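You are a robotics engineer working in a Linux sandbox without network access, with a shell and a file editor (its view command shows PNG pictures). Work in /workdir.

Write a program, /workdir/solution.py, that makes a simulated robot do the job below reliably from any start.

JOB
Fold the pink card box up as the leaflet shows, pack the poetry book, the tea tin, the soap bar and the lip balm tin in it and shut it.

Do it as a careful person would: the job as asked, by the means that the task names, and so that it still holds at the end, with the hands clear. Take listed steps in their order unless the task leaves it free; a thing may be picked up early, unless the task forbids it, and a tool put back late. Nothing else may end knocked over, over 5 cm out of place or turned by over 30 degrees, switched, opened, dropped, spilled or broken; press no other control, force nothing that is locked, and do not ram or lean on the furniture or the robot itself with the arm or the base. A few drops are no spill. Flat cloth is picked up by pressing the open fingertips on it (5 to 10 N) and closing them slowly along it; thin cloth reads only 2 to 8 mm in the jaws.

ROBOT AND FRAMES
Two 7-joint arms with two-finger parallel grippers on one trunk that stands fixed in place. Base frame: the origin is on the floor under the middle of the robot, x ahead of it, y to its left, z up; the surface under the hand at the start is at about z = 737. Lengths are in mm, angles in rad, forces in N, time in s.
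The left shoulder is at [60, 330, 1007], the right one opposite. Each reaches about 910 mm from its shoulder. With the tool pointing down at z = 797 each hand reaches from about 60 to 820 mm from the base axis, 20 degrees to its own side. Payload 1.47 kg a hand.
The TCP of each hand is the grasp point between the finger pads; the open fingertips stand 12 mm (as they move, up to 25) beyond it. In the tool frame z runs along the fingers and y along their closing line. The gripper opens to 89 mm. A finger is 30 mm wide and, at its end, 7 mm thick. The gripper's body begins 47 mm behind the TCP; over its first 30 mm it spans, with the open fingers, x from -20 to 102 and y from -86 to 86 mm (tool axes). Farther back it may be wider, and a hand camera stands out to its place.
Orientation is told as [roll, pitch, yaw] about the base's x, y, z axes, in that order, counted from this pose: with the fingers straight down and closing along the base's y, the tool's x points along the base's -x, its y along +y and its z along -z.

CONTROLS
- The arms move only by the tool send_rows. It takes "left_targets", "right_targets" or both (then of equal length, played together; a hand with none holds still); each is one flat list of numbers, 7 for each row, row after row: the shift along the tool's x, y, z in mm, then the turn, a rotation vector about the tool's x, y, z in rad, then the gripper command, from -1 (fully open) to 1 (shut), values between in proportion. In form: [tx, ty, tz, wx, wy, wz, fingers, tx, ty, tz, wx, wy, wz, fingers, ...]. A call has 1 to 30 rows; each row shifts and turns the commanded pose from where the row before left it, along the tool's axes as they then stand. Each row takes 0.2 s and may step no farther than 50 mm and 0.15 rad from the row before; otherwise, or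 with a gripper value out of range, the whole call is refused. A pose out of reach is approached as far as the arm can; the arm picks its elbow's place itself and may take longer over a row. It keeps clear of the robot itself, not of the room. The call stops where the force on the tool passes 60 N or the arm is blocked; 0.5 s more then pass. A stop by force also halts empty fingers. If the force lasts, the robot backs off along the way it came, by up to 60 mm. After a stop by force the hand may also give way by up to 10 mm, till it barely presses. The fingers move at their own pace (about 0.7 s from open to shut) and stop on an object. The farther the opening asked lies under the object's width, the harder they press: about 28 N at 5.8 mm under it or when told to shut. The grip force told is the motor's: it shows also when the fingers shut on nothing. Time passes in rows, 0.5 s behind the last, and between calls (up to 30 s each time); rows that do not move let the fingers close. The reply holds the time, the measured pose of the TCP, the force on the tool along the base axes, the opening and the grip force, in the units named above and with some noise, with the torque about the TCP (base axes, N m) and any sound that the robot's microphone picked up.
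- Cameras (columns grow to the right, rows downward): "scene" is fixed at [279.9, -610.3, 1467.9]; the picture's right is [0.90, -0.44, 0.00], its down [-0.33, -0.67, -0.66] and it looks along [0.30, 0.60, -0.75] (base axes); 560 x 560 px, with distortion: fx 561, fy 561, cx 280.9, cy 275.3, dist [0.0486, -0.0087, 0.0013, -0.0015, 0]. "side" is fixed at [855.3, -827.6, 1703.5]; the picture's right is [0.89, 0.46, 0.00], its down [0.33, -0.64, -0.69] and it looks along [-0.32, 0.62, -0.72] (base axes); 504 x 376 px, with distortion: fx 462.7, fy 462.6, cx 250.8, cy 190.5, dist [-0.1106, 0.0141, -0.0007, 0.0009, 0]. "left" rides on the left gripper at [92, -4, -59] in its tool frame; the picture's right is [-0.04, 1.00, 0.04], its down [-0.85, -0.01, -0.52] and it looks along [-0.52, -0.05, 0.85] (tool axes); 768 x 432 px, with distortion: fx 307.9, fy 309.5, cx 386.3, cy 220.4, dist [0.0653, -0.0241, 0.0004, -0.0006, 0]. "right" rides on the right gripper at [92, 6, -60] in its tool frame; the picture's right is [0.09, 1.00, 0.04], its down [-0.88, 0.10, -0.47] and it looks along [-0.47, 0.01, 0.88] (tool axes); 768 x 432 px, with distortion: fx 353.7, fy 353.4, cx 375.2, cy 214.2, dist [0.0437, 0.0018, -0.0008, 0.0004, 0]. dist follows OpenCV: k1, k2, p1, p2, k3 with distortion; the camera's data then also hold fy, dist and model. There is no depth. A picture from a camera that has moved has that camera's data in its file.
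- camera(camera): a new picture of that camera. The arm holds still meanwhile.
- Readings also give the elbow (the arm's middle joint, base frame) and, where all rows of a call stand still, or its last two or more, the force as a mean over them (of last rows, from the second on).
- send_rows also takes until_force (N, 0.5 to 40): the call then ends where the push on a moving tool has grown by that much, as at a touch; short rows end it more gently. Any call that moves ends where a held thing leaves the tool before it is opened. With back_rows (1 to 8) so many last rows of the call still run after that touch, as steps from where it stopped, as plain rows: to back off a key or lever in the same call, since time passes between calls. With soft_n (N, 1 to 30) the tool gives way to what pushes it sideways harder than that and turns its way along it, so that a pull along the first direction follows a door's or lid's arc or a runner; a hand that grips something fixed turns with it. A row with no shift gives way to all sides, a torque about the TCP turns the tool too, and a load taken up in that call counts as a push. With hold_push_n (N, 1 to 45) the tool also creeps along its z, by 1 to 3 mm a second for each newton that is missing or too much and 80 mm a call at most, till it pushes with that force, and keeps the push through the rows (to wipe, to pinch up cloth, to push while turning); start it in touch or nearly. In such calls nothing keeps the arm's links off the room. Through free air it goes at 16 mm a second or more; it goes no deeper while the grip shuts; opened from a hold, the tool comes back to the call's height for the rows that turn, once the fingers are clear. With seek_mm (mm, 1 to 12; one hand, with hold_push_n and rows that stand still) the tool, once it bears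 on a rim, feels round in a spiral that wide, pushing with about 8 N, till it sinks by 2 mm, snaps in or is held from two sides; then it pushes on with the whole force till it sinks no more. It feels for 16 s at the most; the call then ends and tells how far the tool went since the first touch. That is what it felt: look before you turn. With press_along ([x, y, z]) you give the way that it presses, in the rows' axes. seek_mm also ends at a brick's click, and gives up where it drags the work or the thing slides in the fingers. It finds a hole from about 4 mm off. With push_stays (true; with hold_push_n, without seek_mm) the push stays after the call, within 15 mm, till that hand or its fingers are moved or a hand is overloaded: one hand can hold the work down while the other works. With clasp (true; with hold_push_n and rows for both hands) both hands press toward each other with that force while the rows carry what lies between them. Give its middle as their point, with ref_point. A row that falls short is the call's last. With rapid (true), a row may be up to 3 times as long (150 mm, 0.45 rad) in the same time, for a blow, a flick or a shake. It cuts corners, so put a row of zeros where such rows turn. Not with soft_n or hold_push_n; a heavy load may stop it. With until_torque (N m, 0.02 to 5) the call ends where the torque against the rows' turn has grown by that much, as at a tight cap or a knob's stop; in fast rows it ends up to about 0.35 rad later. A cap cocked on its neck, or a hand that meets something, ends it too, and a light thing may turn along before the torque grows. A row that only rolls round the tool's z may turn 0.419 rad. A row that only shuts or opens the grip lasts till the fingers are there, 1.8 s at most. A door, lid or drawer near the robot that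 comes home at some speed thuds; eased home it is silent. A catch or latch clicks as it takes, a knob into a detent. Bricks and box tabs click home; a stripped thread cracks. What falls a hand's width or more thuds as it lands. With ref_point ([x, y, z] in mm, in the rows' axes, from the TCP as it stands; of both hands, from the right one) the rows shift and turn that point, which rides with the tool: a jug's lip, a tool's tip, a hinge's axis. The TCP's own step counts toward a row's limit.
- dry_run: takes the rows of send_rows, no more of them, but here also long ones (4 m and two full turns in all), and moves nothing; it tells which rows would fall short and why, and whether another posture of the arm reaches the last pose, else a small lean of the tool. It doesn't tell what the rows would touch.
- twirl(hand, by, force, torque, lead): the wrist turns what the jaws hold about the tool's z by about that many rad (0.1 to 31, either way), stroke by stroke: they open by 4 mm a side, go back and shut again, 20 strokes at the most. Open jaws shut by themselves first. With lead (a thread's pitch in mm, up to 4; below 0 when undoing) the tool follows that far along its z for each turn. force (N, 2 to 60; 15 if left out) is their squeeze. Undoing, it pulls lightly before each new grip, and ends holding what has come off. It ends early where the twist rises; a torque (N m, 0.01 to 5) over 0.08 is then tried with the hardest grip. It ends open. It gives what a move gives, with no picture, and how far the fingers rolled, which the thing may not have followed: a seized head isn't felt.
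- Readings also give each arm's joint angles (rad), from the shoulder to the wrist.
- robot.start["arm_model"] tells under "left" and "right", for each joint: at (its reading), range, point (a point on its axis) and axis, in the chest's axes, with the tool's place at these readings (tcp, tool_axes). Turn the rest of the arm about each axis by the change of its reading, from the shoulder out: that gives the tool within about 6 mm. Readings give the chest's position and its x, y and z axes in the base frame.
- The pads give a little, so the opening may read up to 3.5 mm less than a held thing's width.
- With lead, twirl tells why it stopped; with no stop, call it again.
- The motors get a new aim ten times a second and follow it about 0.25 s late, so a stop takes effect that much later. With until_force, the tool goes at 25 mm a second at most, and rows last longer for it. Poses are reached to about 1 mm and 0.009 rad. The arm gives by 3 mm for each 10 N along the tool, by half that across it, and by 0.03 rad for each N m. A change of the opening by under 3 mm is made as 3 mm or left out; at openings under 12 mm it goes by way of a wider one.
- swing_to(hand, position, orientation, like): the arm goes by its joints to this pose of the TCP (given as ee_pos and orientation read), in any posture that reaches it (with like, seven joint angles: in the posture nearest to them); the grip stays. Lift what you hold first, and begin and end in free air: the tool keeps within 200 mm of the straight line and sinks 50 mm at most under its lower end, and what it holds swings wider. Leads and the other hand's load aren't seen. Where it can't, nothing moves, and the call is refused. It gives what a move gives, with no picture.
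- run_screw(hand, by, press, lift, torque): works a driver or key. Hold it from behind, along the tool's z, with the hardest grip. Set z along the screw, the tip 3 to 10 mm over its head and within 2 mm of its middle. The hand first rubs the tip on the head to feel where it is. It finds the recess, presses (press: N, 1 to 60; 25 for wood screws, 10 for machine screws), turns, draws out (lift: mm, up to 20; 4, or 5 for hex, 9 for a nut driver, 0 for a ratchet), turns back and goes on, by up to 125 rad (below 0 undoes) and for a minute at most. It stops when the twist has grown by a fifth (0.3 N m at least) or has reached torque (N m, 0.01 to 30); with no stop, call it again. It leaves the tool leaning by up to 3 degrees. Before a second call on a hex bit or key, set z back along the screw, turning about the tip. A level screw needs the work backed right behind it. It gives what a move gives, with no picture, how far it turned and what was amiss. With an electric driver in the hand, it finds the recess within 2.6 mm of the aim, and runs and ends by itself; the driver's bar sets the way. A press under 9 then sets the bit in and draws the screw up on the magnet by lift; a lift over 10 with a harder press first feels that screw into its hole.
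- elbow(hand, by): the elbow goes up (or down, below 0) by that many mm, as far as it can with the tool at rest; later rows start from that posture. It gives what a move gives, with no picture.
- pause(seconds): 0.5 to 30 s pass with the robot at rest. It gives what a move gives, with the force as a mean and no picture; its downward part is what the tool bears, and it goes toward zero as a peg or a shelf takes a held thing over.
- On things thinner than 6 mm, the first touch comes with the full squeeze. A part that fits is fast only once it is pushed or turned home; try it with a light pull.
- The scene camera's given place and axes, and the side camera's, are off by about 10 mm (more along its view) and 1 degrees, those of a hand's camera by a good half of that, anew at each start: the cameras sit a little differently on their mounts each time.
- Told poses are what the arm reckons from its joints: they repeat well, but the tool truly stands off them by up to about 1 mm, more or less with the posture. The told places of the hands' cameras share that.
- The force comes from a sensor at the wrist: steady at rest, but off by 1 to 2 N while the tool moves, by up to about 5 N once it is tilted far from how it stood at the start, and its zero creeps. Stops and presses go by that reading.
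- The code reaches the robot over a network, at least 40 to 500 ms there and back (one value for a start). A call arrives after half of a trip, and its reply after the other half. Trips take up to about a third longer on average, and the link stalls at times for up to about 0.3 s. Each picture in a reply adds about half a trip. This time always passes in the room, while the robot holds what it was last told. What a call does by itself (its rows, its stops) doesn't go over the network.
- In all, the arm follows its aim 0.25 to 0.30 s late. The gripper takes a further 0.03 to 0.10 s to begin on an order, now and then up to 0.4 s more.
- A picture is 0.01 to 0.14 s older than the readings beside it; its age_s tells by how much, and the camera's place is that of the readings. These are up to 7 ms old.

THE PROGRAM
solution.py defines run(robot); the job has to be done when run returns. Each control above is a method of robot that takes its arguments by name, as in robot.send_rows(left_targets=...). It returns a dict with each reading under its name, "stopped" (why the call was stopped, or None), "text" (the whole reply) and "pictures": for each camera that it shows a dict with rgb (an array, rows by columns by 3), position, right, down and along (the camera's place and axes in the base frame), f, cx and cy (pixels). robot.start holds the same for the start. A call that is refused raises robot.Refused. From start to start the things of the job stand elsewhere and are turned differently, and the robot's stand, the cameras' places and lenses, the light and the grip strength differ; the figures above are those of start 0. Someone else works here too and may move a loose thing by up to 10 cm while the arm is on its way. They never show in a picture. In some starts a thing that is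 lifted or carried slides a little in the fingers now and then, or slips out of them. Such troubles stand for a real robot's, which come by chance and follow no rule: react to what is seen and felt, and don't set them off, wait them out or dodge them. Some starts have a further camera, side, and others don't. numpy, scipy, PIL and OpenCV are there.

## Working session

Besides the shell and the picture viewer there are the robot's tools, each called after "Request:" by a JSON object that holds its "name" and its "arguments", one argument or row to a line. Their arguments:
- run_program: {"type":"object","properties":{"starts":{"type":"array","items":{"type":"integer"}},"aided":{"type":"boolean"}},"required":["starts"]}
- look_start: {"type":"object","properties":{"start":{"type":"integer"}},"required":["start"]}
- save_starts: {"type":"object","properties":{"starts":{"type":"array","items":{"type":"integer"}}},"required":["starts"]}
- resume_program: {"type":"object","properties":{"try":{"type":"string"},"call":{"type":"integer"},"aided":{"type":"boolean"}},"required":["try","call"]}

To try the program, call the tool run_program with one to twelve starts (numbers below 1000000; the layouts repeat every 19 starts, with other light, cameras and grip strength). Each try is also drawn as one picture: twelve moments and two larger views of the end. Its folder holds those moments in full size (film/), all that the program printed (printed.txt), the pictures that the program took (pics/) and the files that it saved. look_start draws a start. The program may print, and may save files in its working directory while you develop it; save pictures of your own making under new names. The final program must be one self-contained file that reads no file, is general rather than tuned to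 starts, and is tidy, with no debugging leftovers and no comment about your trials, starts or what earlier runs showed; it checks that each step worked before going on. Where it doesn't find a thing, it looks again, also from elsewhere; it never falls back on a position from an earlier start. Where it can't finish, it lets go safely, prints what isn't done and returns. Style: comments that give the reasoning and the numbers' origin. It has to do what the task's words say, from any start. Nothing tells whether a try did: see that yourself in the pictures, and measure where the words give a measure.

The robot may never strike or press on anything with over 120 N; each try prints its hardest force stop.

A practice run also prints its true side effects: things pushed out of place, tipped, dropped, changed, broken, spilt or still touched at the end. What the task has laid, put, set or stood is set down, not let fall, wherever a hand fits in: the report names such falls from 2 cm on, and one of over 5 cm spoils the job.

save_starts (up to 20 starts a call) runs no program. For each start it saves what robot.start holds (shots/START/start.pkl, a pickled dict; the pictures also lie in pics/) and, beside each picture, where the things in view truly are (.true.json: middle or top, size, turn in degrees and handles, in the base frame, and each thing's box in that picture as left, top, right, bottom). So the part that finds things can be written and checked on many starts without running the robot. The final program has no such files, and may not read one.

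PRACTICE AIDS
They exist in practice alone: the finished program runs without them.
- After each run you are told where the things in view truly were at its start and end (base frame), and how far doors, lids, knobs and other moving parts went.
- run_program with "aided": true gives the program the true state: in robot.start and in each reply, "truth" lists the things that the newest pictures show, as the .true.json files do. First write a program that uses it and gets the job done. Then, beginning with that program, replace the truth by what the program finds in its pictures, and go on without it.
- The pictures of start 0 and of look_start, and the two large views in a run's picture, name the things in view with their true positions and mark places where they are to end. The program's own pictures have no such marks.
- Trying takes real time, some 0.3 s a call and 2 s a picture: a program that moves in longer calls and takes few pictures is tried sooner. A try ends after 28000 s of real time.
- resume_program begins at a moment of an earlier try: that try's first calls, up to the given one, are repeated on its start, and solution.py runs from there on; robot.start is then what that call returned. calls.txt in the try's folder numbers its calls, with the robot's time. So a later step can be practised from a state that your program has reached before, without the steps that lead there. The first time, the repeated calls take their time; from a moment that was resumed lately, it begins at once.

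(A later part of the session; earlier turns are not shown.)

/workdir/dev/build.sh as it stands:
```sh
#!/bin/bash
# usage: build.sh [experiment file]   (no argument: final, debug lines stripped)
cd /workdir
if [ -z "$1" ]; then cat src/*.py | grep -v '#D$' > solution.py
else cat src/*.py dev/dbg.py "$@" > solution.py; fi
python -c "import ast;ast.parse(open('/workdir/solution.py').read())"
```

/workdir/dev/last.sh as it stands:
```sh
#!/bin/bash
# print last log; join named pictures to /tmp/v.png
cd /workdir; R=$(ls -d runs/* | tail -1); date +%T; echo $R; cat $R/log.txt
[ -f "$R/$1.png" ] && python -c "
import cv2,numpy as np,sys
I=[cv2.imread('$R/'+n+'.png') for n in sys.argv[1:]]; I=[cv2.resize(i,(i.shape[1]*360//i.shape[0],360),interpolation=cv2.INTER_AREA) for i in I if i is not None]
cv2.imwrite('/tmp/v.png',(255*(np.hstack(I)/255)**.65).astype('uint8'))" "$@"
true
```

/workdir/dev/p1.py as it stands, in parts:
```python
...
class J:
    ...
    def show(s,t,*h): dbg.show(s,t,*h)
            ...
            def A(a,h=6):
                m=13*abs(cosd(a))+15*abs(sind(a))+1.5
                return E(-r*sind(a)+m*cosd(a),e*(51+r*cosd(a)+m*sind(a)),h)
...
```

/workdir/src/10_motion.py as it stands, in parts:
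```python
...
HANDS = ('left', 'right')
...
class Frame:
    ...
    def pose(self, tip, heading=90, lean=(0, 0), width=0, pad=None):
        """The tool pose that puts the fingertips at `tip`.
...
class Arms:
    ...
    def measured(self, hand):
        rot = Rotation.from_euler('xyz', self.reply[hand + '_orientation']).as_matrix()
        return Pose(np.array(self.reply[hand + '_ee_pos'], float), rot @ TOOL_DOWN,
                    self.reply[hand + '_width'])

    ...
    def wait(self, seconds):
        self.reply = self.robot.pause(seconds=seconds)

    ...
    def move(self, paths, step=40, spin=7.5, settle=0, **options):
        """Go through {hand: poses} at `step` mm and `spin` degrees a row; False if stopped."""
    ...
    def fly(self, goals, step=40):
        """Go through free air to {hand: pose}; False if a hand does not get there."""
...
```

Request:
{"name": "resume_program", "arguments": {
  "try": "runs/028_start14",
  "call": 143,
  "aided": true
}}

```text
start 14: the program crashed; ended at 335 s after 28 calls; force stops 0; side effects: reader box lid is still touched; picture: runs/029_start14/film.png
truly, at the start (base frame, mm): pink card box middle [434.0, 17.0, 733.0], turned -95.0 degrees; poetry book middle [488.0, -271.0, 740.0], turned -93.0 degrees; pink card box inside top [435.0, 17.0, 735.0], turned -95.0 degrees; tea tin middle [659.0, 208.0, 740.0], turned 95.0 degrees; soap bar middle [429.0, 266.0, 740.0], turned -145.0 degrees; lip balm tin middle [322.0, -209.0, 740.0], turned -20.0 degrees; pink card box right back ear middle [497.0, -117.0, 733.0], turned to 0.0 degrees (shut 90.0, open 0.0); pink card box right lid wing middle [571.0, -113.0, 733.0], turned to 0.0 degrees (shut 90.0, open 0.0); small bulb middle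 [466.0, -440.0, 756.0], turned -142.0 degrees; pink card box right side middle [422.0, -110.0, 733.0], turned to 0.0 degrees (shut 90.0, open 0.0); pink card box left side middle [445.0, 145.0, 733.0], turned to 0.0 degrees (shut 90.0, open 0.0); pink card box left back ear middle [520.0, 138.0, 733.0], turned to 0.0 degrees (shut 90.0, open 0.0); pink card box left front ear middle [368.0, 152.0, 733.0], turned to -0.0 degrees (shut 90.0, open 0.0); battery middle [493.0, -475.0, 749.0], turned -142.0 degrees; pink card box right front ear middle [345.0, -103.0, 733.0], turned to -0.0 degrees (shut 90.0, open 0.0); pink card box left lid wing middle [592.0, 121.0, 733.0], turned to 0.0 degrees (shut 90.0, open 0.0)
truly, at the end (base frame, mm): pink card box middle [446.0, 17.0, 769.0], turned -99.0 degrees; poetry book middle [488.0, -271.0, 740.0], turned -93.0 degrees; pink card box inside top [449.0, 17.0, 769.0], turned -99.0 degrees; tea tin middle [659.0, 208.0, 740.0], turned 95.0 degrees; soap bar middle [429.0, 266.0, 740.0], turned -145.0 degrees; lip balm tin middle [322.0, -209.0, 740.0], turned -20.0 degrees; pink card box lid middle [577.0, -3.0, 733.0], turned to 0.0 degrees (shut 90.0, open 0.0); pink card box lid flap middle [643.0, -14.0, 733.0], turned to 0.0 degrees (shut 90.0, open 0.0); pink card box left lid wing middle [598.0, 112.0, 733.0], turned to 0.2 degrees (shut 90.0, open 0.0); pink card box right lid wing middle [564.0, -102.0, 748.0], turned to 100.7 degrees (shut 90.0, open 0.0); pink card box left back ear middle [513.0, 91.0, 750.0], turned to 84.3 degrees (shut 90.0, open 0.0); pink card box back wall middle [508.0, 8.0, 733.0], turned to 41.5 degrees (shut 90.0, open 0.0); pink card box right back ear middle [487.0, -73.0,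 750.0], turned to 84.3 degrees (shut 90.0, open 0.0); pink card box left side middle [477.0, 121.0, 785.0], turned to 88.6 degrees (shut 90.0, open 0.0); pink card box right side middle [444.0, -91.0, 785.0], turned to 88.7 degrees (shut 90.0, open 0.0); pink card box wall top middle [437.0, 19.0, 835.0], turned to 82.1 degrees (shut 90.0, open 0.0)
truly, parts that move: pink card box right back ear turns from 90 (shut) to 0 (open) degrees: 0 at the start, 0 to 89.4 on the way, 84.3 at the end; pink card box right lid wing turns from 90 (shut) to 0 (open) degrees: 0 at the start, 0 to 169.5 on the way, 100.7 at the end; pink card box right side turns from 90 (shut) to 0 (open) degrees: 0 at the start, 0 to 90.1 on the way, 88.7 at the end; pink card box left side turns from 90 (shut) to 0 (open) degrees: 0 at the start, 0 to 90 on the way, 88.6 at the end; pink card box left back ear turns from 90 (shut) to 0 (open) degrees: 0 at the start, 0 to 89.4 on the way, 84.3 at the end; pink card box left front ear turns from 90 (shut) to 0 (open) degrees: -0 at the start, -0 to 89.5 on the way, 89.5 at the end; pink card box right front ear turns from 90 (shut) to 0 (open) degrees: -0 at the start, -0 to 89.8 on the way, 89.5 at the end; pink card box left lid wing turns from 90 (shut) to 0 (open) degrees: 0 at the start, 0 to 0.2 on the way, 0.2 at the end
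Traceback (most recent call last):
  File "solution.py", line 363, in run
    s.crease('right',(35,195.4),90,0,35,18); dbg.pic('scene','w'); dbg.pic('side','s'); dbg.state()
    ~~~~~~~~^^^^^^^^^^^^^^^^^^^^^^^^^^^^^^^
  File "solution.py", line 352, in crease
    assert s.lift(wk,F,n,L,push,(6,18,30,42,54))
           ~~~~~~^^^^^^^^^^^^^^^^^^^^^^^^^^^^^^^
AssertionError
```

```bash
cd /workdir && dev/last.sh h w s
```

```text
21:16:55
runs/029_start14
[1] x l tip[-49.8 157.1 3.2] F[-2.5 -0.6 15.2] w0.0 BW=41 IW=97 LBE=84 RBE=84 RFE=90 RS=89 WT=82 box[ 0. 13.3 37.4] -97 41
[4] in r tip[117.6 161. 2.4] F[16.5 -3.6 7.6] w34.8 LS=89 box[-1.1 14.2 37.4] -97 41
[5] a6 q=11.0 in=13.8 up=-0.4 box[-2.1 14. 37.4] -97 41
[6] a18 q=8.8 in=11.5 up=0.6 RLW=10 box[-2.1 14. 37.4] -97 41
[7] a30 q=9.0 in=12.0 up=0.1 RLW=18 box[-2.1 14. 37.4] -97 41
[8] a42 q=9.6 in=13.8 up=-2.5 RLW=27 box[-2.1 14. 37.4] -97 41
[9] a54 q=8.8 in=13.3 up=-5.7 RLW=38 box[-2.1 14. 37.4] -97 41
[10] rel RLW=15 box[-2.1 14. 37.4] -97 41
[11] over100 r tip[ 87.6 159.8 27.1] F[ 3.7 -0.3 1.4] w32.4 RLW=84 box[-2.1 14. 37.4] -97 41
[12] over120 r tip[ 79. 159.9 24.1] F[2.7 0.3 1.5] w31.9 RLW=104 box[-2.1 14. 37.4] -97 41
[13] over140 r tip[ 71.7 160.1 18.9] F[1.5 1. 2.7] w31.9 RLW=125 box[-2.1 14. 37.4] -97 41
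[14] over160 r tip[ 66.5 159.9 13.3] F[0.6 0.3 3. ] w31.9 RLW=146 box[-2.1 14. 37.4] -97 41
[15] over178 r tip[ 63.9 160. 6.7] F[-0.3 -0.2 2.5] w31.6 RLW=168 box[-2.1 14. 37.4] -97 41
[16] over195 r tip[ 64.5 159.9 6. ] F[-0.6 1.2 2.1] w31.6 box[-2.1 14. 37.4] -97 41
[17] held r tip[ 64.5 159.9 5.8] F[-0.6 1.4 1.9] w31.6 RLW=170 box[-2.1 14. 37.4] -97 41
[18] rel RLW=101 box[-2.1 14. 37.4] -97 41
[19] rel5 box[-2.1 14. 37.4] -97 41
[23] in r tip[ 34. 188.3 5.1] F[0. 3.1 3.9] w31.9 LFE=90 box[-5.6 9.6 37.4] -99 41
[24] a6 q=18.0 in=2.2 up=-0.6 box[-5.6 9.6 37.4] -99 41
[25] a18 q=21.0 in=5.0 up=1.6 box[-5.6 9.6 37.4] -99 41
[26] a30 q=24.0 in=8.1 up=3.0 box[-5.6 9.6 37.4] -99 41
[27] a42 q=24.0 in=6.8 up=2.9 box[-5.6 9.6 37.4] -99 42
[28] a54 q=24.0 in=5.9 up=3.4 box[-5.6 9.6 37.4] -99 42[ WARN:0@0.017] global loadsave.cpp:275 findDecoder imread_('runs/029_start14/w.png'): can't open/read file: check file path/integrity
[ WARN:0@0.017] global loadsave.cpp:275 findDecoder imread_('runs/029_start14/s.png'): can't open/read file: check file path/integrity
```

```bash
cd /workdir
python -c "
import pickle;s=pickle.load(open('shots/14/start.pkl','rb'));print(s['arm_model']['left']); print([k for k in s])"
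cat > dev/e3.py <<'E'
def run(robot):
    s=J(robot); A=s.arms; D=[]
    def rec(): D.append((dict((h,tuple(A.aim[h])) for h in HANDS),dict((h,tuple(A.measured(h))) for h in HANDS),{k:v for k,v in A.reply.items() if k not in('truth','pictures')}))
    for (ul,vl,cl),(ur,vr,cr) in (((-75,0,90),(75,0,90)),((-75,180,180),(75,180,0)),((-75,-75,180),(75,130,90))):
        def P(du,dv,h): return {'left':s.box.pose([ul-du,vl+dv,h],cl),'right':s.box.pose([ur+du,vr+dv,h],cr)}
        A.fly(P(0,0,70)); A.fly(P(0,0,10)); A.wait(.5); D.append(None); rec()
        for d in ((0,0,-5),(0,0,-14),(6,0,-14),(-6,0,-14),(0,-8,-14),(0,-16,-14),(0,4,-14),(0,0,10)):
            A.move(P(*d),step=3,settle=2); rec(); s.show(str(d),*HANDS)
        A.fly(P(0,0,70))
    pickle.dump((robot.start['arm_model'],D),open('c.pkl','wb'))
E
dev/build.sh dev/p1.py dev/e3.py
```

```text
{'at': [1.59663, -0.67265, -1.14162, 2.12703, -0.61505, 1.37706, -2.45009], 'range': [[-3.05433, 3.05433], [-2.02458, 2.05949], [-3.05433, 3.05433], [-0.05236, 3.15905], [-3.05433, 3.05433], [-1.65806, 3.10669], [-3.05433, 3.05433]], 'point': [[60.0, 330.0, 0.0], [60.0, 330.0, 0.0], [64.7, 512.5, 229.2], [112.0, 494.2, 242.8], [408.9, 306.8, 238.8], [408.9, 306.8, 238.8], [467.5, 258.4, 141.8]], 'axis': [[0.0, 0.0, -1.0], [0.9997, -0.0257, 0.0], [-0.016, -0.6229, -0.7821], [0.4343, 0.7002, -0.5666], [-0.7564, 0.6251, 0.1928], [0.637, 0.7709, -0.0006], [0.0005, 0.0003, 1.0]], 'slides': [False, False, False, False, False, False, False], 'tcp': [467.4, 258.3, -8.0], 'tool_axes': [[-1.0, -0.001, 0.0005], [-0.001, 1.0, -0.0003], [-0.0005, -0.0003, -1.0]]}
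['stopped', 'text', 'time', 'left_ee_pos', 'left_orientation', 'left_ft_force', 'left_wrist_torque', 'left_width', 'left_grasp_force', 'left_joint angles', 'left_elbow', 'right_ee_pos', 'right_orientation', 'right_ft_force', 'right_wrist_torque', 'right_width', 'right_grasp_force', 'right_joint angles', 'right_elbow', 'chest position', 'chest axes', 'pictures', 'arm_model']
```

Request:
{"name": "run_program", "arguments": {
  "starts": [14,11],
  "aided": true
}}

```text
start 14: the program ran to its end; ended at 75 s after 39 calls; force stops 0; side effects: none; picture: runs/030_start14/film.png
truly, at the start (base frame, mm): pink card box middle [434.0, 17.0, 733.0], turned -95.0 degrees; poetry book middle [488.0, -271.0, 740.0], turned -93.0 degrees; pink card box inside top [435.0, 17.0, 735.0], turned -95.0 degrees; tea tin middle [659.0, 208.0, 740.0], turned 95.0 degrees; soap bar middle [429.0, 266.0, 740.0], turned -145.0 degrees; lip balm tin middle [322.0, -209.0, 740.0], turned -20.0 degrees; pink card box right back ear middle [497.0, -117.0, 733.0], turned to 0.0 degrees (shut 90.0, open 0.0); pink card box right lid wing middle [571.0, -113.0, 733.0], turned to 0.0 degrees (shut 90.0, open 0.0); small bulb middle [466.0, -440.0, 756.0], turned -142.0 degrees; pink card box right side middle [422.0, -110.0, 733.0], turned to 0.0 degrees (shut 90.0, open 0.0); pink card box left side middle [445.0, 145.0, 733.0], turned to 0.0 degrees (shut 90.0, open 0.0); pink card box left back ear middle [520.0, 138.0, 733.0], turned to 0.0 degrees (shut 90.0, open 0.0); pink card box left front ear middle [368.0, 152.0, 733.0], turned to -0.0 degrees (shut 90.0, open 0.0); battery middle [493.0, -475.0, 749.0], turned -142.0 degrees; pink card box right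 front ear middle [345.0, -103.0, 733.0], turned to -0.0 degrees (shut 90.0, open 0.0); pink card box left lid wing middle [592.0, 121.0, 733.0], turned to 0.0 degrees (shut 90.0, open 0.0)
truly, at the end (base frame, mm): pink card box middle [442.0, 16.0, 733.0], turned -95.0 degrees; poetry book middle [488.0, -271.0, 740.0], turned -93.0 degrees; pink card box inside top [443.0, 16.0, 735.0], turned -95.0 degrees; tea tin middle [659.0, 208.0, 740.0], turned 95.0 degrees; soap bar middle [429.0, 266.0, 740.0], turned -145.0 degrees; lip balm tin middle [322.0, -209.0, 740.0], turned -20.0 degrees; pink card box right lid wing middle [579.0, -114.0, 733.0], turned to 0.1 degrees (shut 90.0, open 0.0); pink card box left front ear middle [375.0, 150.0, 733.0], turned to 0.0 degrees (shut 90.0, open 0.0); pink card box right back ear middle [505.0, -118.0, 733.0], turned to 0.1 degrees (shut 90.0, open 0.0); pink card box front wall middle [366.0, 23.0, 733.0], turned to 0.0 degrees (shut 90.0, open 0.0); pink card box wall top middle [341.0, 25.0, 733.0], turned to 0.4 degrees (shut 90.0, open 0.0); pink card box lid middle [587.0, 3.0, 733.0], turned to 0.0 degrees (shut 90.0, open 0.0); pink card box inner wall middle [317.0, 27.0, 733.0], turned to -0.0 degrees (shut 90.0, open 0.0); pink card box back wall middle [517.0, 9.0, 733.0], turned to -0.1 degrees (shut 90.0, open 0.0); pink card box left side middle [453.0, 144.0, 733.0], turned to 0.1 degrees (shut 90.0, open 0.0); pink card box lid flap middle [653.0, -3.0, 733.0], turned to 0.1 degrees (shut 90.0, open 0.0)
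truly, parts that move: pink card box right back ear turns from 90 (shut) to 0 (open) degrees: 0 at the start, 0 to 0.1 on the way, 0.1 at the end; pink card box right lid wing turns from 90 (shut) to 0 (open) degrees: 0 at the start, 0 to 0.1 on the way, 0.1 at the end; pink card box right side turns from 90 (shut) to 0 (open) degrees: 0 at the start, 0 to 0.2 on the way, 0.2 at the end; pink card box left side turns from 90 (shut) to 0 (open) degrees: 0 at the start, 0 to 0.1 on the way, 0.1 at the end; pink card box left back ear turns from 90 (shut) to 0 (open) degrees: 0 at the start, 0 to 0.1 on the way, 0.1 at the end; pink card box left front ear turns from 90 (shut) to 0 (open) degrees: -0 at the start, -0 to -0 on the way, 0 at the end; pink card box right front ear turns from 90 (shut) to 0 (open) degrees: -0 at the start, -0 to -0 on the way, 0 at the end; pink card box left lid wing turns from 90 (shut) to 0 (open) degrees: 0 at the start, 0 to 0.1 on the way, 0.1 at the end

start 11: the program ran to its end; ended at 88 s after 41 calls; force stops 0; side effects: none; picture: runs/030_start11/film.png
truly, at the start (base frame, mm): pink card box middle [459.0, 39.0, 740.0], turned -91.0 degrees; poetry book middle [505.0, -176.0, 747.0], turned 66.0 degrees; pink card box inside top [460.0, 39.0, 741.0], turned -91.0 degrees; tea tin middle [407.0, 315.0, 747.0], turned 174.0 degrees; soap bar middle [350.0, -180.0, 747.0], turned -43.0 degrees; lip balm tin middle [560.0, 272.0, 747.0], turned 173.0 degrees; pink card box right side middle [456.0, -89.0, 740.0], turned to 0.0 degrees (shut 90.0, open 0.0); pink card box right back ear middle [531.0, -91.0, 740.0], turned to 0.0 degrees (shut 90.0, open 0.0); pink card box right front ear middle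 [378.0, -88.0, 740.0], turned to -0.0 degrees (shut 90.0, open 0.0); pink card box left side middle [461.0, 167.0, 740.0], turned to 0.0 degrees (shut 90.0, open 0.0); pink card box left front ear middle [384.0, 168.0, 740.0], turned to -0.0 degrees (shut 90.0, open 0.0); pink card box right lid wing middle [605.0, -82.0, 740.0], turned to 0.0 degrees (shut 90.0, open 0.0); pink card box left back ear middle [536.0, 165.0, 740.0], turned to 0.0 degrees (shut 90.0, open 0.0); pink card box back wall middle [534.0, 37.0, 740.0], turned to -0.0 degrees (shut 90.0, open 0.0); pink card box front wall middle [383.0, 40.0, 740.0], turned to -0.0 degrees (shut 90.0, open 0.0); pink card box lid middle [605.0, 36.0, 740.0], turned to -0.0 degrees (shut 90.0, open 0.0)
truly, at the end (base frame, mm): pink card box middle [466.0, 40.0, 740.0], turned -91.0 degrees; poetry book middle [505.0, -176.0, 747.0], turned 66.0 degrees; pink card box inside top [467.0, 40.0, 741.0], turned -91.0 degrees; tea tin middle [407.0, 315.0, 747.0], turned 174.0 degrees; soap bar middle [350.0, -180.0, 747.0], turned -43.0 degrees; lip balm tin middle [560.0, 272.0, 747.0], turned 173.0 degrees; pink card box right lid wing middle [611.0, -81.0, 740.0], turned to 0.1 degrees (shut 90.0, open 0.0); pink card box left front ear middle [391.0, 169.0, 740.0], turned to 0.1 degrees (shut 90.0, open 0.0); pink card box right back ear middle [537.0, -90.0, 740.0], turned to 0.0 degrees (shut 90.0, open 0.0); pink card box front wall middle [390.0, 41.0, 740.0], turned to 0.0 degrees (shut 90.0, open 0.0); pink card box wall top middle [365.0, 42.0, 740.0], turned to 0.5 degrees (shut 90.0, open 0.0); pink card box lid middle [612.0, 36.0, 740.0], turned to 0.0 degrees (shut 90.0, open 0.0); pink card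 box inner wall middle [341.0, 43.0, 740.0], turned to -0.0 degrees (shut 90.0, open 0.0); pink card box back wall middle [541.0, 38.0, 740.0], turned to -0.0 degrees (shut 90.0, open 0.0); pink card box left side middle [469.0, 168.0, 740.0], turned to 0.1 degrees (shut 90.0, open 0.0); pink card box lid flap middle [678.0, 34.0, 740.0], turned to 0.1 degrees (shut 90.0, open 0.0)
truly, parts that move: pink card box right side turns from 90 (shut) to 0 (open) degrees: 0 at the start, 0 to 0 on the way, 0 at the end; pink card box right back ear turns from 90 (shut) to 0 (open) degrees: 0 at the start, 0 to 0 on the way, 0 at the end; pink card box right front ear turns from 90 (shut) to 0 (open) degrees: -0 at the start, -0 to -0 on the way, 0 at the end; pink card box left side turns from 90 (shut) to 0 (open) degrees: 0 at the start, 0 to 0.1 on the way, 0.1 at the end; pink card box left front ear turns from 90 (shut) to 0 (open) degrees: -0 at the start, -0 to 0.1 on the way, 0.1 at the end; pink card box right lid wing turns from 90 (shut) to 0 (open) degrees: 0 at the start, 0 to 0.1 on the way, 0.1 at the end; pink card box left back ear turns from 90 (shut) to 0 (open) degrees: 0 at the start, 0 to 0.1 on the way, 0.1 at the end; pink card box back wall turns from 90 (shut) to 0 (open) degrees: -0 at the start, -0.2 to -0 on the way, -0 at the end
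```

```bash
cd /workdir && ls -d runs/* | tail -2; cat runs/030_start14/log.txt
```

```text
runs/030_start11
runs/030_start14
[5] (0, 0, -5) l tip[-74.5 1.9 2.6] F[-1.8 -3.1 18.2] w0.0 r tip[73.6 2.2 2.3] F[ 2.8 -1.6 13.7] w0.0 box[-0.2 2. 1. ] -95 0
[6] (0, 0, -14) l tip[-74.2 4.1 2.4] F[-5.8 -7.9 38.8] w0.0 r tip[73.3 4.2 1.9] F[ 6.2 -5. 34. ] w0.0 box[-0.4 4. 1. ] -95 0
[7] (6, 0, -14) l tip[-74.3 4.3 2.4] F[ 3.2 -7.2 36.4] w0.0 r tip[73.3 4.2 1.9] F[-2.8 -2.3 29.6] w0.0 box[-0.4 4. 1. ] -95 0
[8] (-6, 0, -14) l tip[-74.1 4.6 2.4] F[-14. -9.4 41.5] w0.0 r tip[73.3 4.5 1.9] F[14.4 -6.4 37.3] w0.0 box[-0.4 5. 1. ] -95 0
[9] (0, -8, -14) l tip[-74.4 3. 2.6] F[-4.8 5.3 32.8] w0.0 r tip[73.4 2.9 2.1] F[ 3.8 7. 28.6] w0.0 box[-0.3 3. 1. ] -95 0
[10] (0, -16, -14) l tip[-74.2 -4.8 2.6] F[-4.6 6.3 32.7] w0.0 r tip[73.6 -4.9 2.1] F[ 5.1 6.3 29.7] w0.0 box[ 0.4 -5. 1. ] -95 0
[11] (0, 4, -14) l tip[-74.4 8.3 2.2] F[-5.6 -8.1 37.9] w0.0 r tip[73.3 8.1 2.1] F[ 6.1 -6.5 33.5] w0.0 box[0.3 8.1 1. ] -95 0
[12] (0, 0, 10) l tip[-75.1 0.5 9.9] F[ 0. -0.1 0.1] w0.0 r tip[74.1 0.8 9.9] F[-0.2 0.3 0. ] w0.0 box[-0.3 3. 1. ] -95 0
[17] (0, 0, -5) l tip[-74.4 182.9 3. ] F[ 0.5 -1.4 11.1] w0.0 r tip[ 74.2 182.3 2.3] F[ 0.7 -1.9 11. ] w0.0 box[-0.4 5. 1. ] -95 0
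[18] (0, 0, -14) l tip[-74.4 184.8 2.7] F[-0.9 -5.3 24.5] w0.0 r tip[ 73.8 184.5 2.2] F[ 1.3 -3.8 21.9] w0.0 box[-0.6 7. 1. ] -95 0
[19] (6, 0, -14) l tip[-74.5 185.1 2.7] F[ 5.4 -2.5 22.9] w0.0 r tip[ 73.8 184.9 2.3] F[-6.1 -1.4 21.6] w0.0 box[-0.6 7. 1. ] -95 0
[20] (-6, 0, -14) l tip[-74.5 186.5 3. ] F[-7.8 -5.1 24.6] w0.0 r tip[ 73.9 186.4 1.9] F[ 8.2 -4.2 23.7] w0.0 box[-0.8 9. 1. ] -95 0
[21] (0, -8, -14) l tip[-74.2 182. 2.7] F[-0.5 4. 20.2] w0.0 r tip[ 74.2 182. 2.2] F[ 0.4 4.3 20.3] w0.0 box[-0.4 4. 1. ] -95 0
[22] (0, -16, -14) l tip[-73.8 173.8 2.8] F[ 0.3 4.2 20.8] w0.0 r tip[ 74.2 173.5 2.1] F[ 0.2 4.4 20.3] w0.0 box[-0.6 -4.1 1. ] -95 0
[23] (0, 4, -14) l tip[-74.2 189.6 2.7] F[-1.9 -5. 23.6] w0.0 r tip[ 74. 189.5 1.8] F[ 2.1 -5. 23.9] w0.0 box[-1.1 12. 1. ] -95 0
[24] (0, 0, 10) l tip[-74. 181.3 9.9] F[ 0.3 -0.2 0.1] w0.0 r tip[ 74.5 182. 10.8] F[ 0. -0.2 0. ] w0.0 box[-0.4 4. 1. ] -95 0
[29] (0, 0, -5) l tip[-73.7 -71.5 2.5] F[-3.2 -6.1 24.3] w0.0 r tip[ 74.4 134.1 2.2] F[ 1.2 -0.5 9.2] w0.0 box[0.4 7.1 1. ] -95 0
[30] (0, 0, -14) l tip[-72.7 -69.4 2.1] F[ -5.9 -10.8 48.3] w0.0 r tip[ 74.2 137.1 2.3] F[ 3.2 -2. 22.8] w0.0 box[ 1.1 10.1 1. ] -95 0
[31] (6, 0, -14) l tip[-72.7 -68.8 2.2] F[ 2.7 -8.3 44.2] w0.0 r tip[ 74.7 136.9 2. ] F[-3.8 0.8 20.8] w0.0 box[ 1.1 10.1 1. ] -95 0
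[32] (-6, 0, -14) l tip[-71.6 -68.1 2.2] F[-13.6 -8. 49.5] w0.0 r tip[ 73.9 139.5 2.1] F[ 8.6 0.6 22.9] w0.0 box[ 1.9 12.2 1. ] -94 0
[33] (0, -8, -14) l tip[-71. -70.6 2.4] F[-4.5 1.7 42.3] w0.0 r tip[ 75.5 135.4 2.2] F[ 2.2 9.5 19.9] w0.0 box[2.3 8.2 1. ] -95 0
[34] (0, -16, -14) l tip[-70.4 -77.8 2.2] F[-3.7 3.5 42.8] w0.0 r tip[ 76.8 127.3 2.1] F[ 3. 9.6 20.8] w0.0 box[3.9 1.4 1. ] -95 0
[35] (0, 4, -14) l tip[-71.2 -66.1 2.2] F[ -3. -11.5 47. ] w0.0 r tip[ 74.5 140.3 2. ] F[ 3.8 -3.4 23.4] w0.0 box[ 1.8 13.2 1. ] -94 0
[36] (0, 0, 10) l tip[-74.8 -73.3 10. ] F[ 0.2 -0.3 0. ] w0.0 r tip[ 74.2 132.8 10.6] F[ 0.1 0.2 -0.5] w0.0 box[0.3 8.1 1. ] -95 0
  fly miss {'left': np.float64(2.3), 'right': np.float64(2.7)}
```

```bash
cd /workdir && cat > /tmp/fit.py <<'E'
import pickle,numpy as np
from scipy.spatial.transform import Rotation as R
from scipy.optimize import nnls
np.set_printoptions(precision=2,suppress=True,linewidth=170)
def jac(m,q,chest,tcp):
    Rr=np.eye(3); t=np.zeros(3); J=[]
    for a,p,d in zip(m['axis'],m['point'],np.subtract(q,m['at'])):
        a=Rr@a; p=Rr@p+t; J.append([*np.cross(a,(tcp-chest-p)/1000),*a])
        S=R.from_rotvec(a*d).as_matrix(); Rr=S@Rr; t=S@(t-p)+p
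    return np.array(J).T, Rr@m['tcp']+t+chest
for st in (14,11):
  M,D=pickle.load(open(f'runs/030_start{st}/c.pkl','rb'))
  for h in ('left','right'):
    A=[];b=[]
    for d in D:
        if d is None: z=None; continue
        aim,me,r=d; e=np.r_[(me[h][0]-aim[h][0])/1000,R.from_matrix(me[h][1]@aim[h][1].T).as_rotvec()]
        w=np.r_[r[h+'_mean force'] if h+'_mean force' in r else r[h+'_ft_force'],r[h+'_wrist_torque']]
        if z is None: z=(e,w); continue
        e=e-z[0]; w=w-z[1]; J,f=jac(M[h],r[h+'_joint angles'],np.array(r['chest position']),me[h][0])
        W=np.array([1e3]*3+[200]*3)
        A.append(W[:,None]*J*(J.T@w)); b.append(W*e)
    A=np.vstack(A); b=np.hstack(b); x,_=nnls(A,b); print(st,h,'c[mrad/Nm]',x*1e3,'rms',np.sqrt(((A@x-b).reshape(-1,6)**2).mean(0)),'of',np.sqrt((b.reshape(-1,6)**2).mean(0)),f-me[h][0])
print(np.c_[b.reshape(-1,6),(A@x).reshape(-1,6)])
E
python /tmp/fit.py
```

```text
14 left c[mrad/Nm] [ 0.    1.91  2.39  1.43 11.92  0.   12.59] rms [2.65 1.16 5.66 2.3  1.59 0.52] of [ 6.17  3.45 14.99  1.36  2.61  1.13] [0.39 0.13 0.04]
14 right c[mrad/Nm] [ 0.11  2.23  1.99  0.92 11.24  0.    0.  ] rms [2.24 0.66 3.56 1.75 1.25 0.7 ] of [ 5.65  2.94 13.57  1.27  2.6   0.78] [-0.28 -0.37 -0.02]
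11 left c[mrad/Nm] [ 0.46  2.04  1.96  1.05 11.97  1.93 13.37] rms [2.51 1.5  5.22 2.09 1.72 0.57] of [ 6.    3.17 14.42  1.38  2.77  1.1 ] [-0.17  0.31  0.12]
11 right c[mrad/Nm] [ 1.7   2.07  0.71  0.    8.01  4.11 14.25] rms [1.62 0.77 2.12 1.43 2.11 0.29] of [ 6.65  2.92 14.9   1.34  3.11  0.68] [ 0.52 -1.08  0.45]
[[ 1.9   0.6   8.   -0.   -0.2   0.    2.56  0.94  5.89  1.12 -1.86 -0.03]
 [ 3.4   0.7  16.9  -0.01 -0.6   0.    5.35  1.44 12.39  2.14 -3.75 -0.07]
 [ 3.71  6.4  16.9   2.77 -1.45 -0.19  4.4   5.96 13.08  3.66 -4.54  0.01]
 [ 4.09 -5.   16.8  -1.81 -0.56 -0.4   7.22 -2.69 12.41  1.03 -3.62 -0.4 ]
 [11.9   0.55 17.    1.34 -3.23 -0.38 10.39 -0.07 13.96  3.19 -6.18 -0.62]
 [11.4   0.5  17.2   1.72 -3.44 -1.58 10.24  0.53 13.54  3.48 -6.16 -1.03]
 [ 3.3   1.48 16.9   0.59 -0.61 -0.8   5.5   2.17 12.99  2.55 -4.01 -0.5 ]
 [ 1.1   0.8   0.6   0.    0.    0.   -0.02 -0.1  -0.11 -0.04  0.06 -0.03]
 [ 2.   -0.1   7.7   0.17 -1.4  -0.    2.93  0.42  7.7   0.96 -2.11  0.04]
 [ 3.9   0.1  16.6   0.54 -3.01 -0.01  5.82  1.31 15.45  2.14 -4.28 -0.11]
 [ 4.01  5.9  16.6   1.93 -3.44 -0.02  4.69  6.81 16.91  3.92 -4.74 -0.12]
 [ 4.99 -5.6  16.5  -0.86 -2.78 -0.4   8.14 -4.9  15.71  0.45 -4.44 -0.33]
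 [ 8.7   0.15 16.6   0.88 -5.62 -0.82  9.66 -0.09 17.39  2.67 -6.57 -0.64]
 [ 9.    0.3  16.7   0.88 -5.62 -0.82 10.02 -0.51 17.34  2.69 -6.66 -0.78]
 [ 3.9   0.88 16.5   0.54 -2.81 -0.41  6.05  1.98 17.05  2.48 -4.57 -0.32]
 [ 0.8   0.2   0.4   0.    0.    0.   -0.07 -0.16 -0.22 -0.07  0.09 -0.05]
 [ 2.2   0.2   8.3   0.78 -1.41 -0.2   3.07  0.8   7.34  0.97 -2.38  0.24]
 [ 4.8   1.   17.    0.97 -2.21  0.61  6.28  1.13 15.42  1.8  -4.72  0.5 ]
 [ 4.91  6.5  17.1   3.16 -2.85  0.22  5.44  6.2  16.1   3.5  -5.37  0.19]
 [ 7.19 -4.3  17.   -0.45 -2.79 -0.    9.19 -3.46 16.05  0.94 -5.51 -0.02]
 [13.4  -0.25 17.2   2.28 -6.25 -1.36 11.78 -0.52 17.63  2.88 -7.92 -0.77]
 [13.9  -2.2  17.4   1.67 -6.24 -1.77 12.46 -2.34 17.19  2.44 -7.88 -0.82]
 [ 4.8   0.68 17.2   0.97 -2.01  0.6   6.76  1.01 16.03  1.86 -5.04  0.54]
 [ 0.7  -0.2  -0.1   0.    0.    0.   -0.04 -0.05 -0.07 -0.01  0.05 -0.03]]
```

```bash
cd /workdir && python - <<'E'
s=open('/tmp/fit.py').read()
s=s.replace("A.append(W[:,None]*J*(J.T@w))","zz=me[h][1][:,2]; fa=zz*(zz@w[:3]); A.append(W[:,None]*np.c_[J*(J.T@w),np.r_[fa,0,0,0],np.r_[w[:3]-fa,0,0,0],np.r_[0,0,0,w[3:]]])")
s=s.replace("print(np.c_[b.reshape(-1,6),(A@x).reshape(-1,6)])","print(np.c_[b.reshape(-1,6),(A@x).reshape(-1,6)][:8])")
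open('/tmp/fit.py','w').write(s)
E
python /tmp/fit.py
```

```text
14 left c[mrad/Nm] [ 0.59  0.98  1.55  1.35  1.85  1.42  0.    0.25  0.16 31.68] rms [0.68 0.46 0.73 0.28 0.22 0.17] of [ 6.17  3.45 14.99  1.36  2.61  1.13] [0.39 0.13 0.04]
14 right c[mrad/Nm] [ 0.71  0.94  1.2   1.09  2.9   1.78  0.    0.32  0.2  22.63] rms [0.47 0.51 0.53 0.34 0.42 0.3 ] of [ 5.65  2.94 13.57  1.27  2.6   0.78] [-0.28 -0.37 -0.02]
11 left c[mrad/Nm] [ 0.56  1.13  1.44  1.2   2.98  1.77  0.    0.23  0.18 27.21] rms [0.73 0.37 0.79 0.62 0.41 0.29] of [ 6.    3.17 14.42  1.38  2.77  1.1 ] [-0.17  0.31  0.12]
11 right c[mrad/Nm] [ 1.19  0.79  0.94  1.31  2.89  1.89  0.    0.33  0.16 27.2 ] rms [0.53 0.5  0.49 0.25 0.29 0.22] of [ 6.65  2.92 14.9   1.34  3.11  0.68] [ 0.52 -1.08  0.45]
[[ 1.9   0.6   8.   -0.   -0.2   0.    1.67  0.27  7.91  0.35 -0.62  0.  ]
 [ 3.4   0.7  16.9  -0.01 -0.6   0.    3.21 -0.2  16.7   0.2  -0.86 -0.05]
 [ 3.71  6.4  16.9   2.77 -1.45 -0.19  3.47  5.68 16.98  2.75 -1.93  0.04]
 [ 4.09 -5.   16.8  -1.81 -0.56 -0.4   4.47 -5.21 17.02 -1.75 -0.63 -0.41]
 [11.9   0.55 17.    1.34 -3.23 -0.38 11.02 -0.37 17.68  1.76 -3.63 -0.61]
 [11.4   0.5  17.2   1.72 -3.44 -1.58 11.31  0.56 17.3   1.83 -3.6  -1.24]
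 [ 3.3   1.48 16.9   0.59 -0.61 -0.8   3.59  0.73 17.22  1.03 -0.89 -0.55]
 [ 1.1   0.8   0.6   0.    0.    0.   -0.12 -0.18 -0.18  0.34 -0.21 -0.03]]
```

```bash
cd /workdir && python - <<'E'
s=open('/tmp/fit.py').read()
s=s.replace("for st in (14,11):","AA=[];bb=[]\nfor st in (14,11):").replace("x,_=nnls(A,b); print(","x,_=nnls(A,b); AA.append(A); bb.append(b); 0 and print(")
s=s[:s.index("print(np.c_")]+'''
A=np.vstack(AA);b=np.hstack(bb)
x,_=nnls(A,b);print(x*1e3,np.sqrt(((A@x-b).reshape(-1,6)**2).mean(0)))
b2=b-A[:,7:]@[.3e-3,.15e-3,.03];x,_=nnls(A[:,:7],b2);print(x*1e3,np.sqrt(((A[:,:7]@x-b2).reshape(-1,6)**2).mean(0)),(A[:,:7]@x-b2).reshape(-1,6).mean(0))
'''
exec(s)
E
```

```text
[ 0.61  1.02  1.41  1.23  2.23  1.53  0.    0.26  0.18 28.91] [0.74 0.47 0.85 0.41 0.38 0.26]
[0.9  0.92 1.23 1.12 2.18 2.3  0.  ] [0.65 0.54 1.22 0.34 0.4  0.26] [-0.09 -0.03  0.25  0.07  0.16 -0.01]
```

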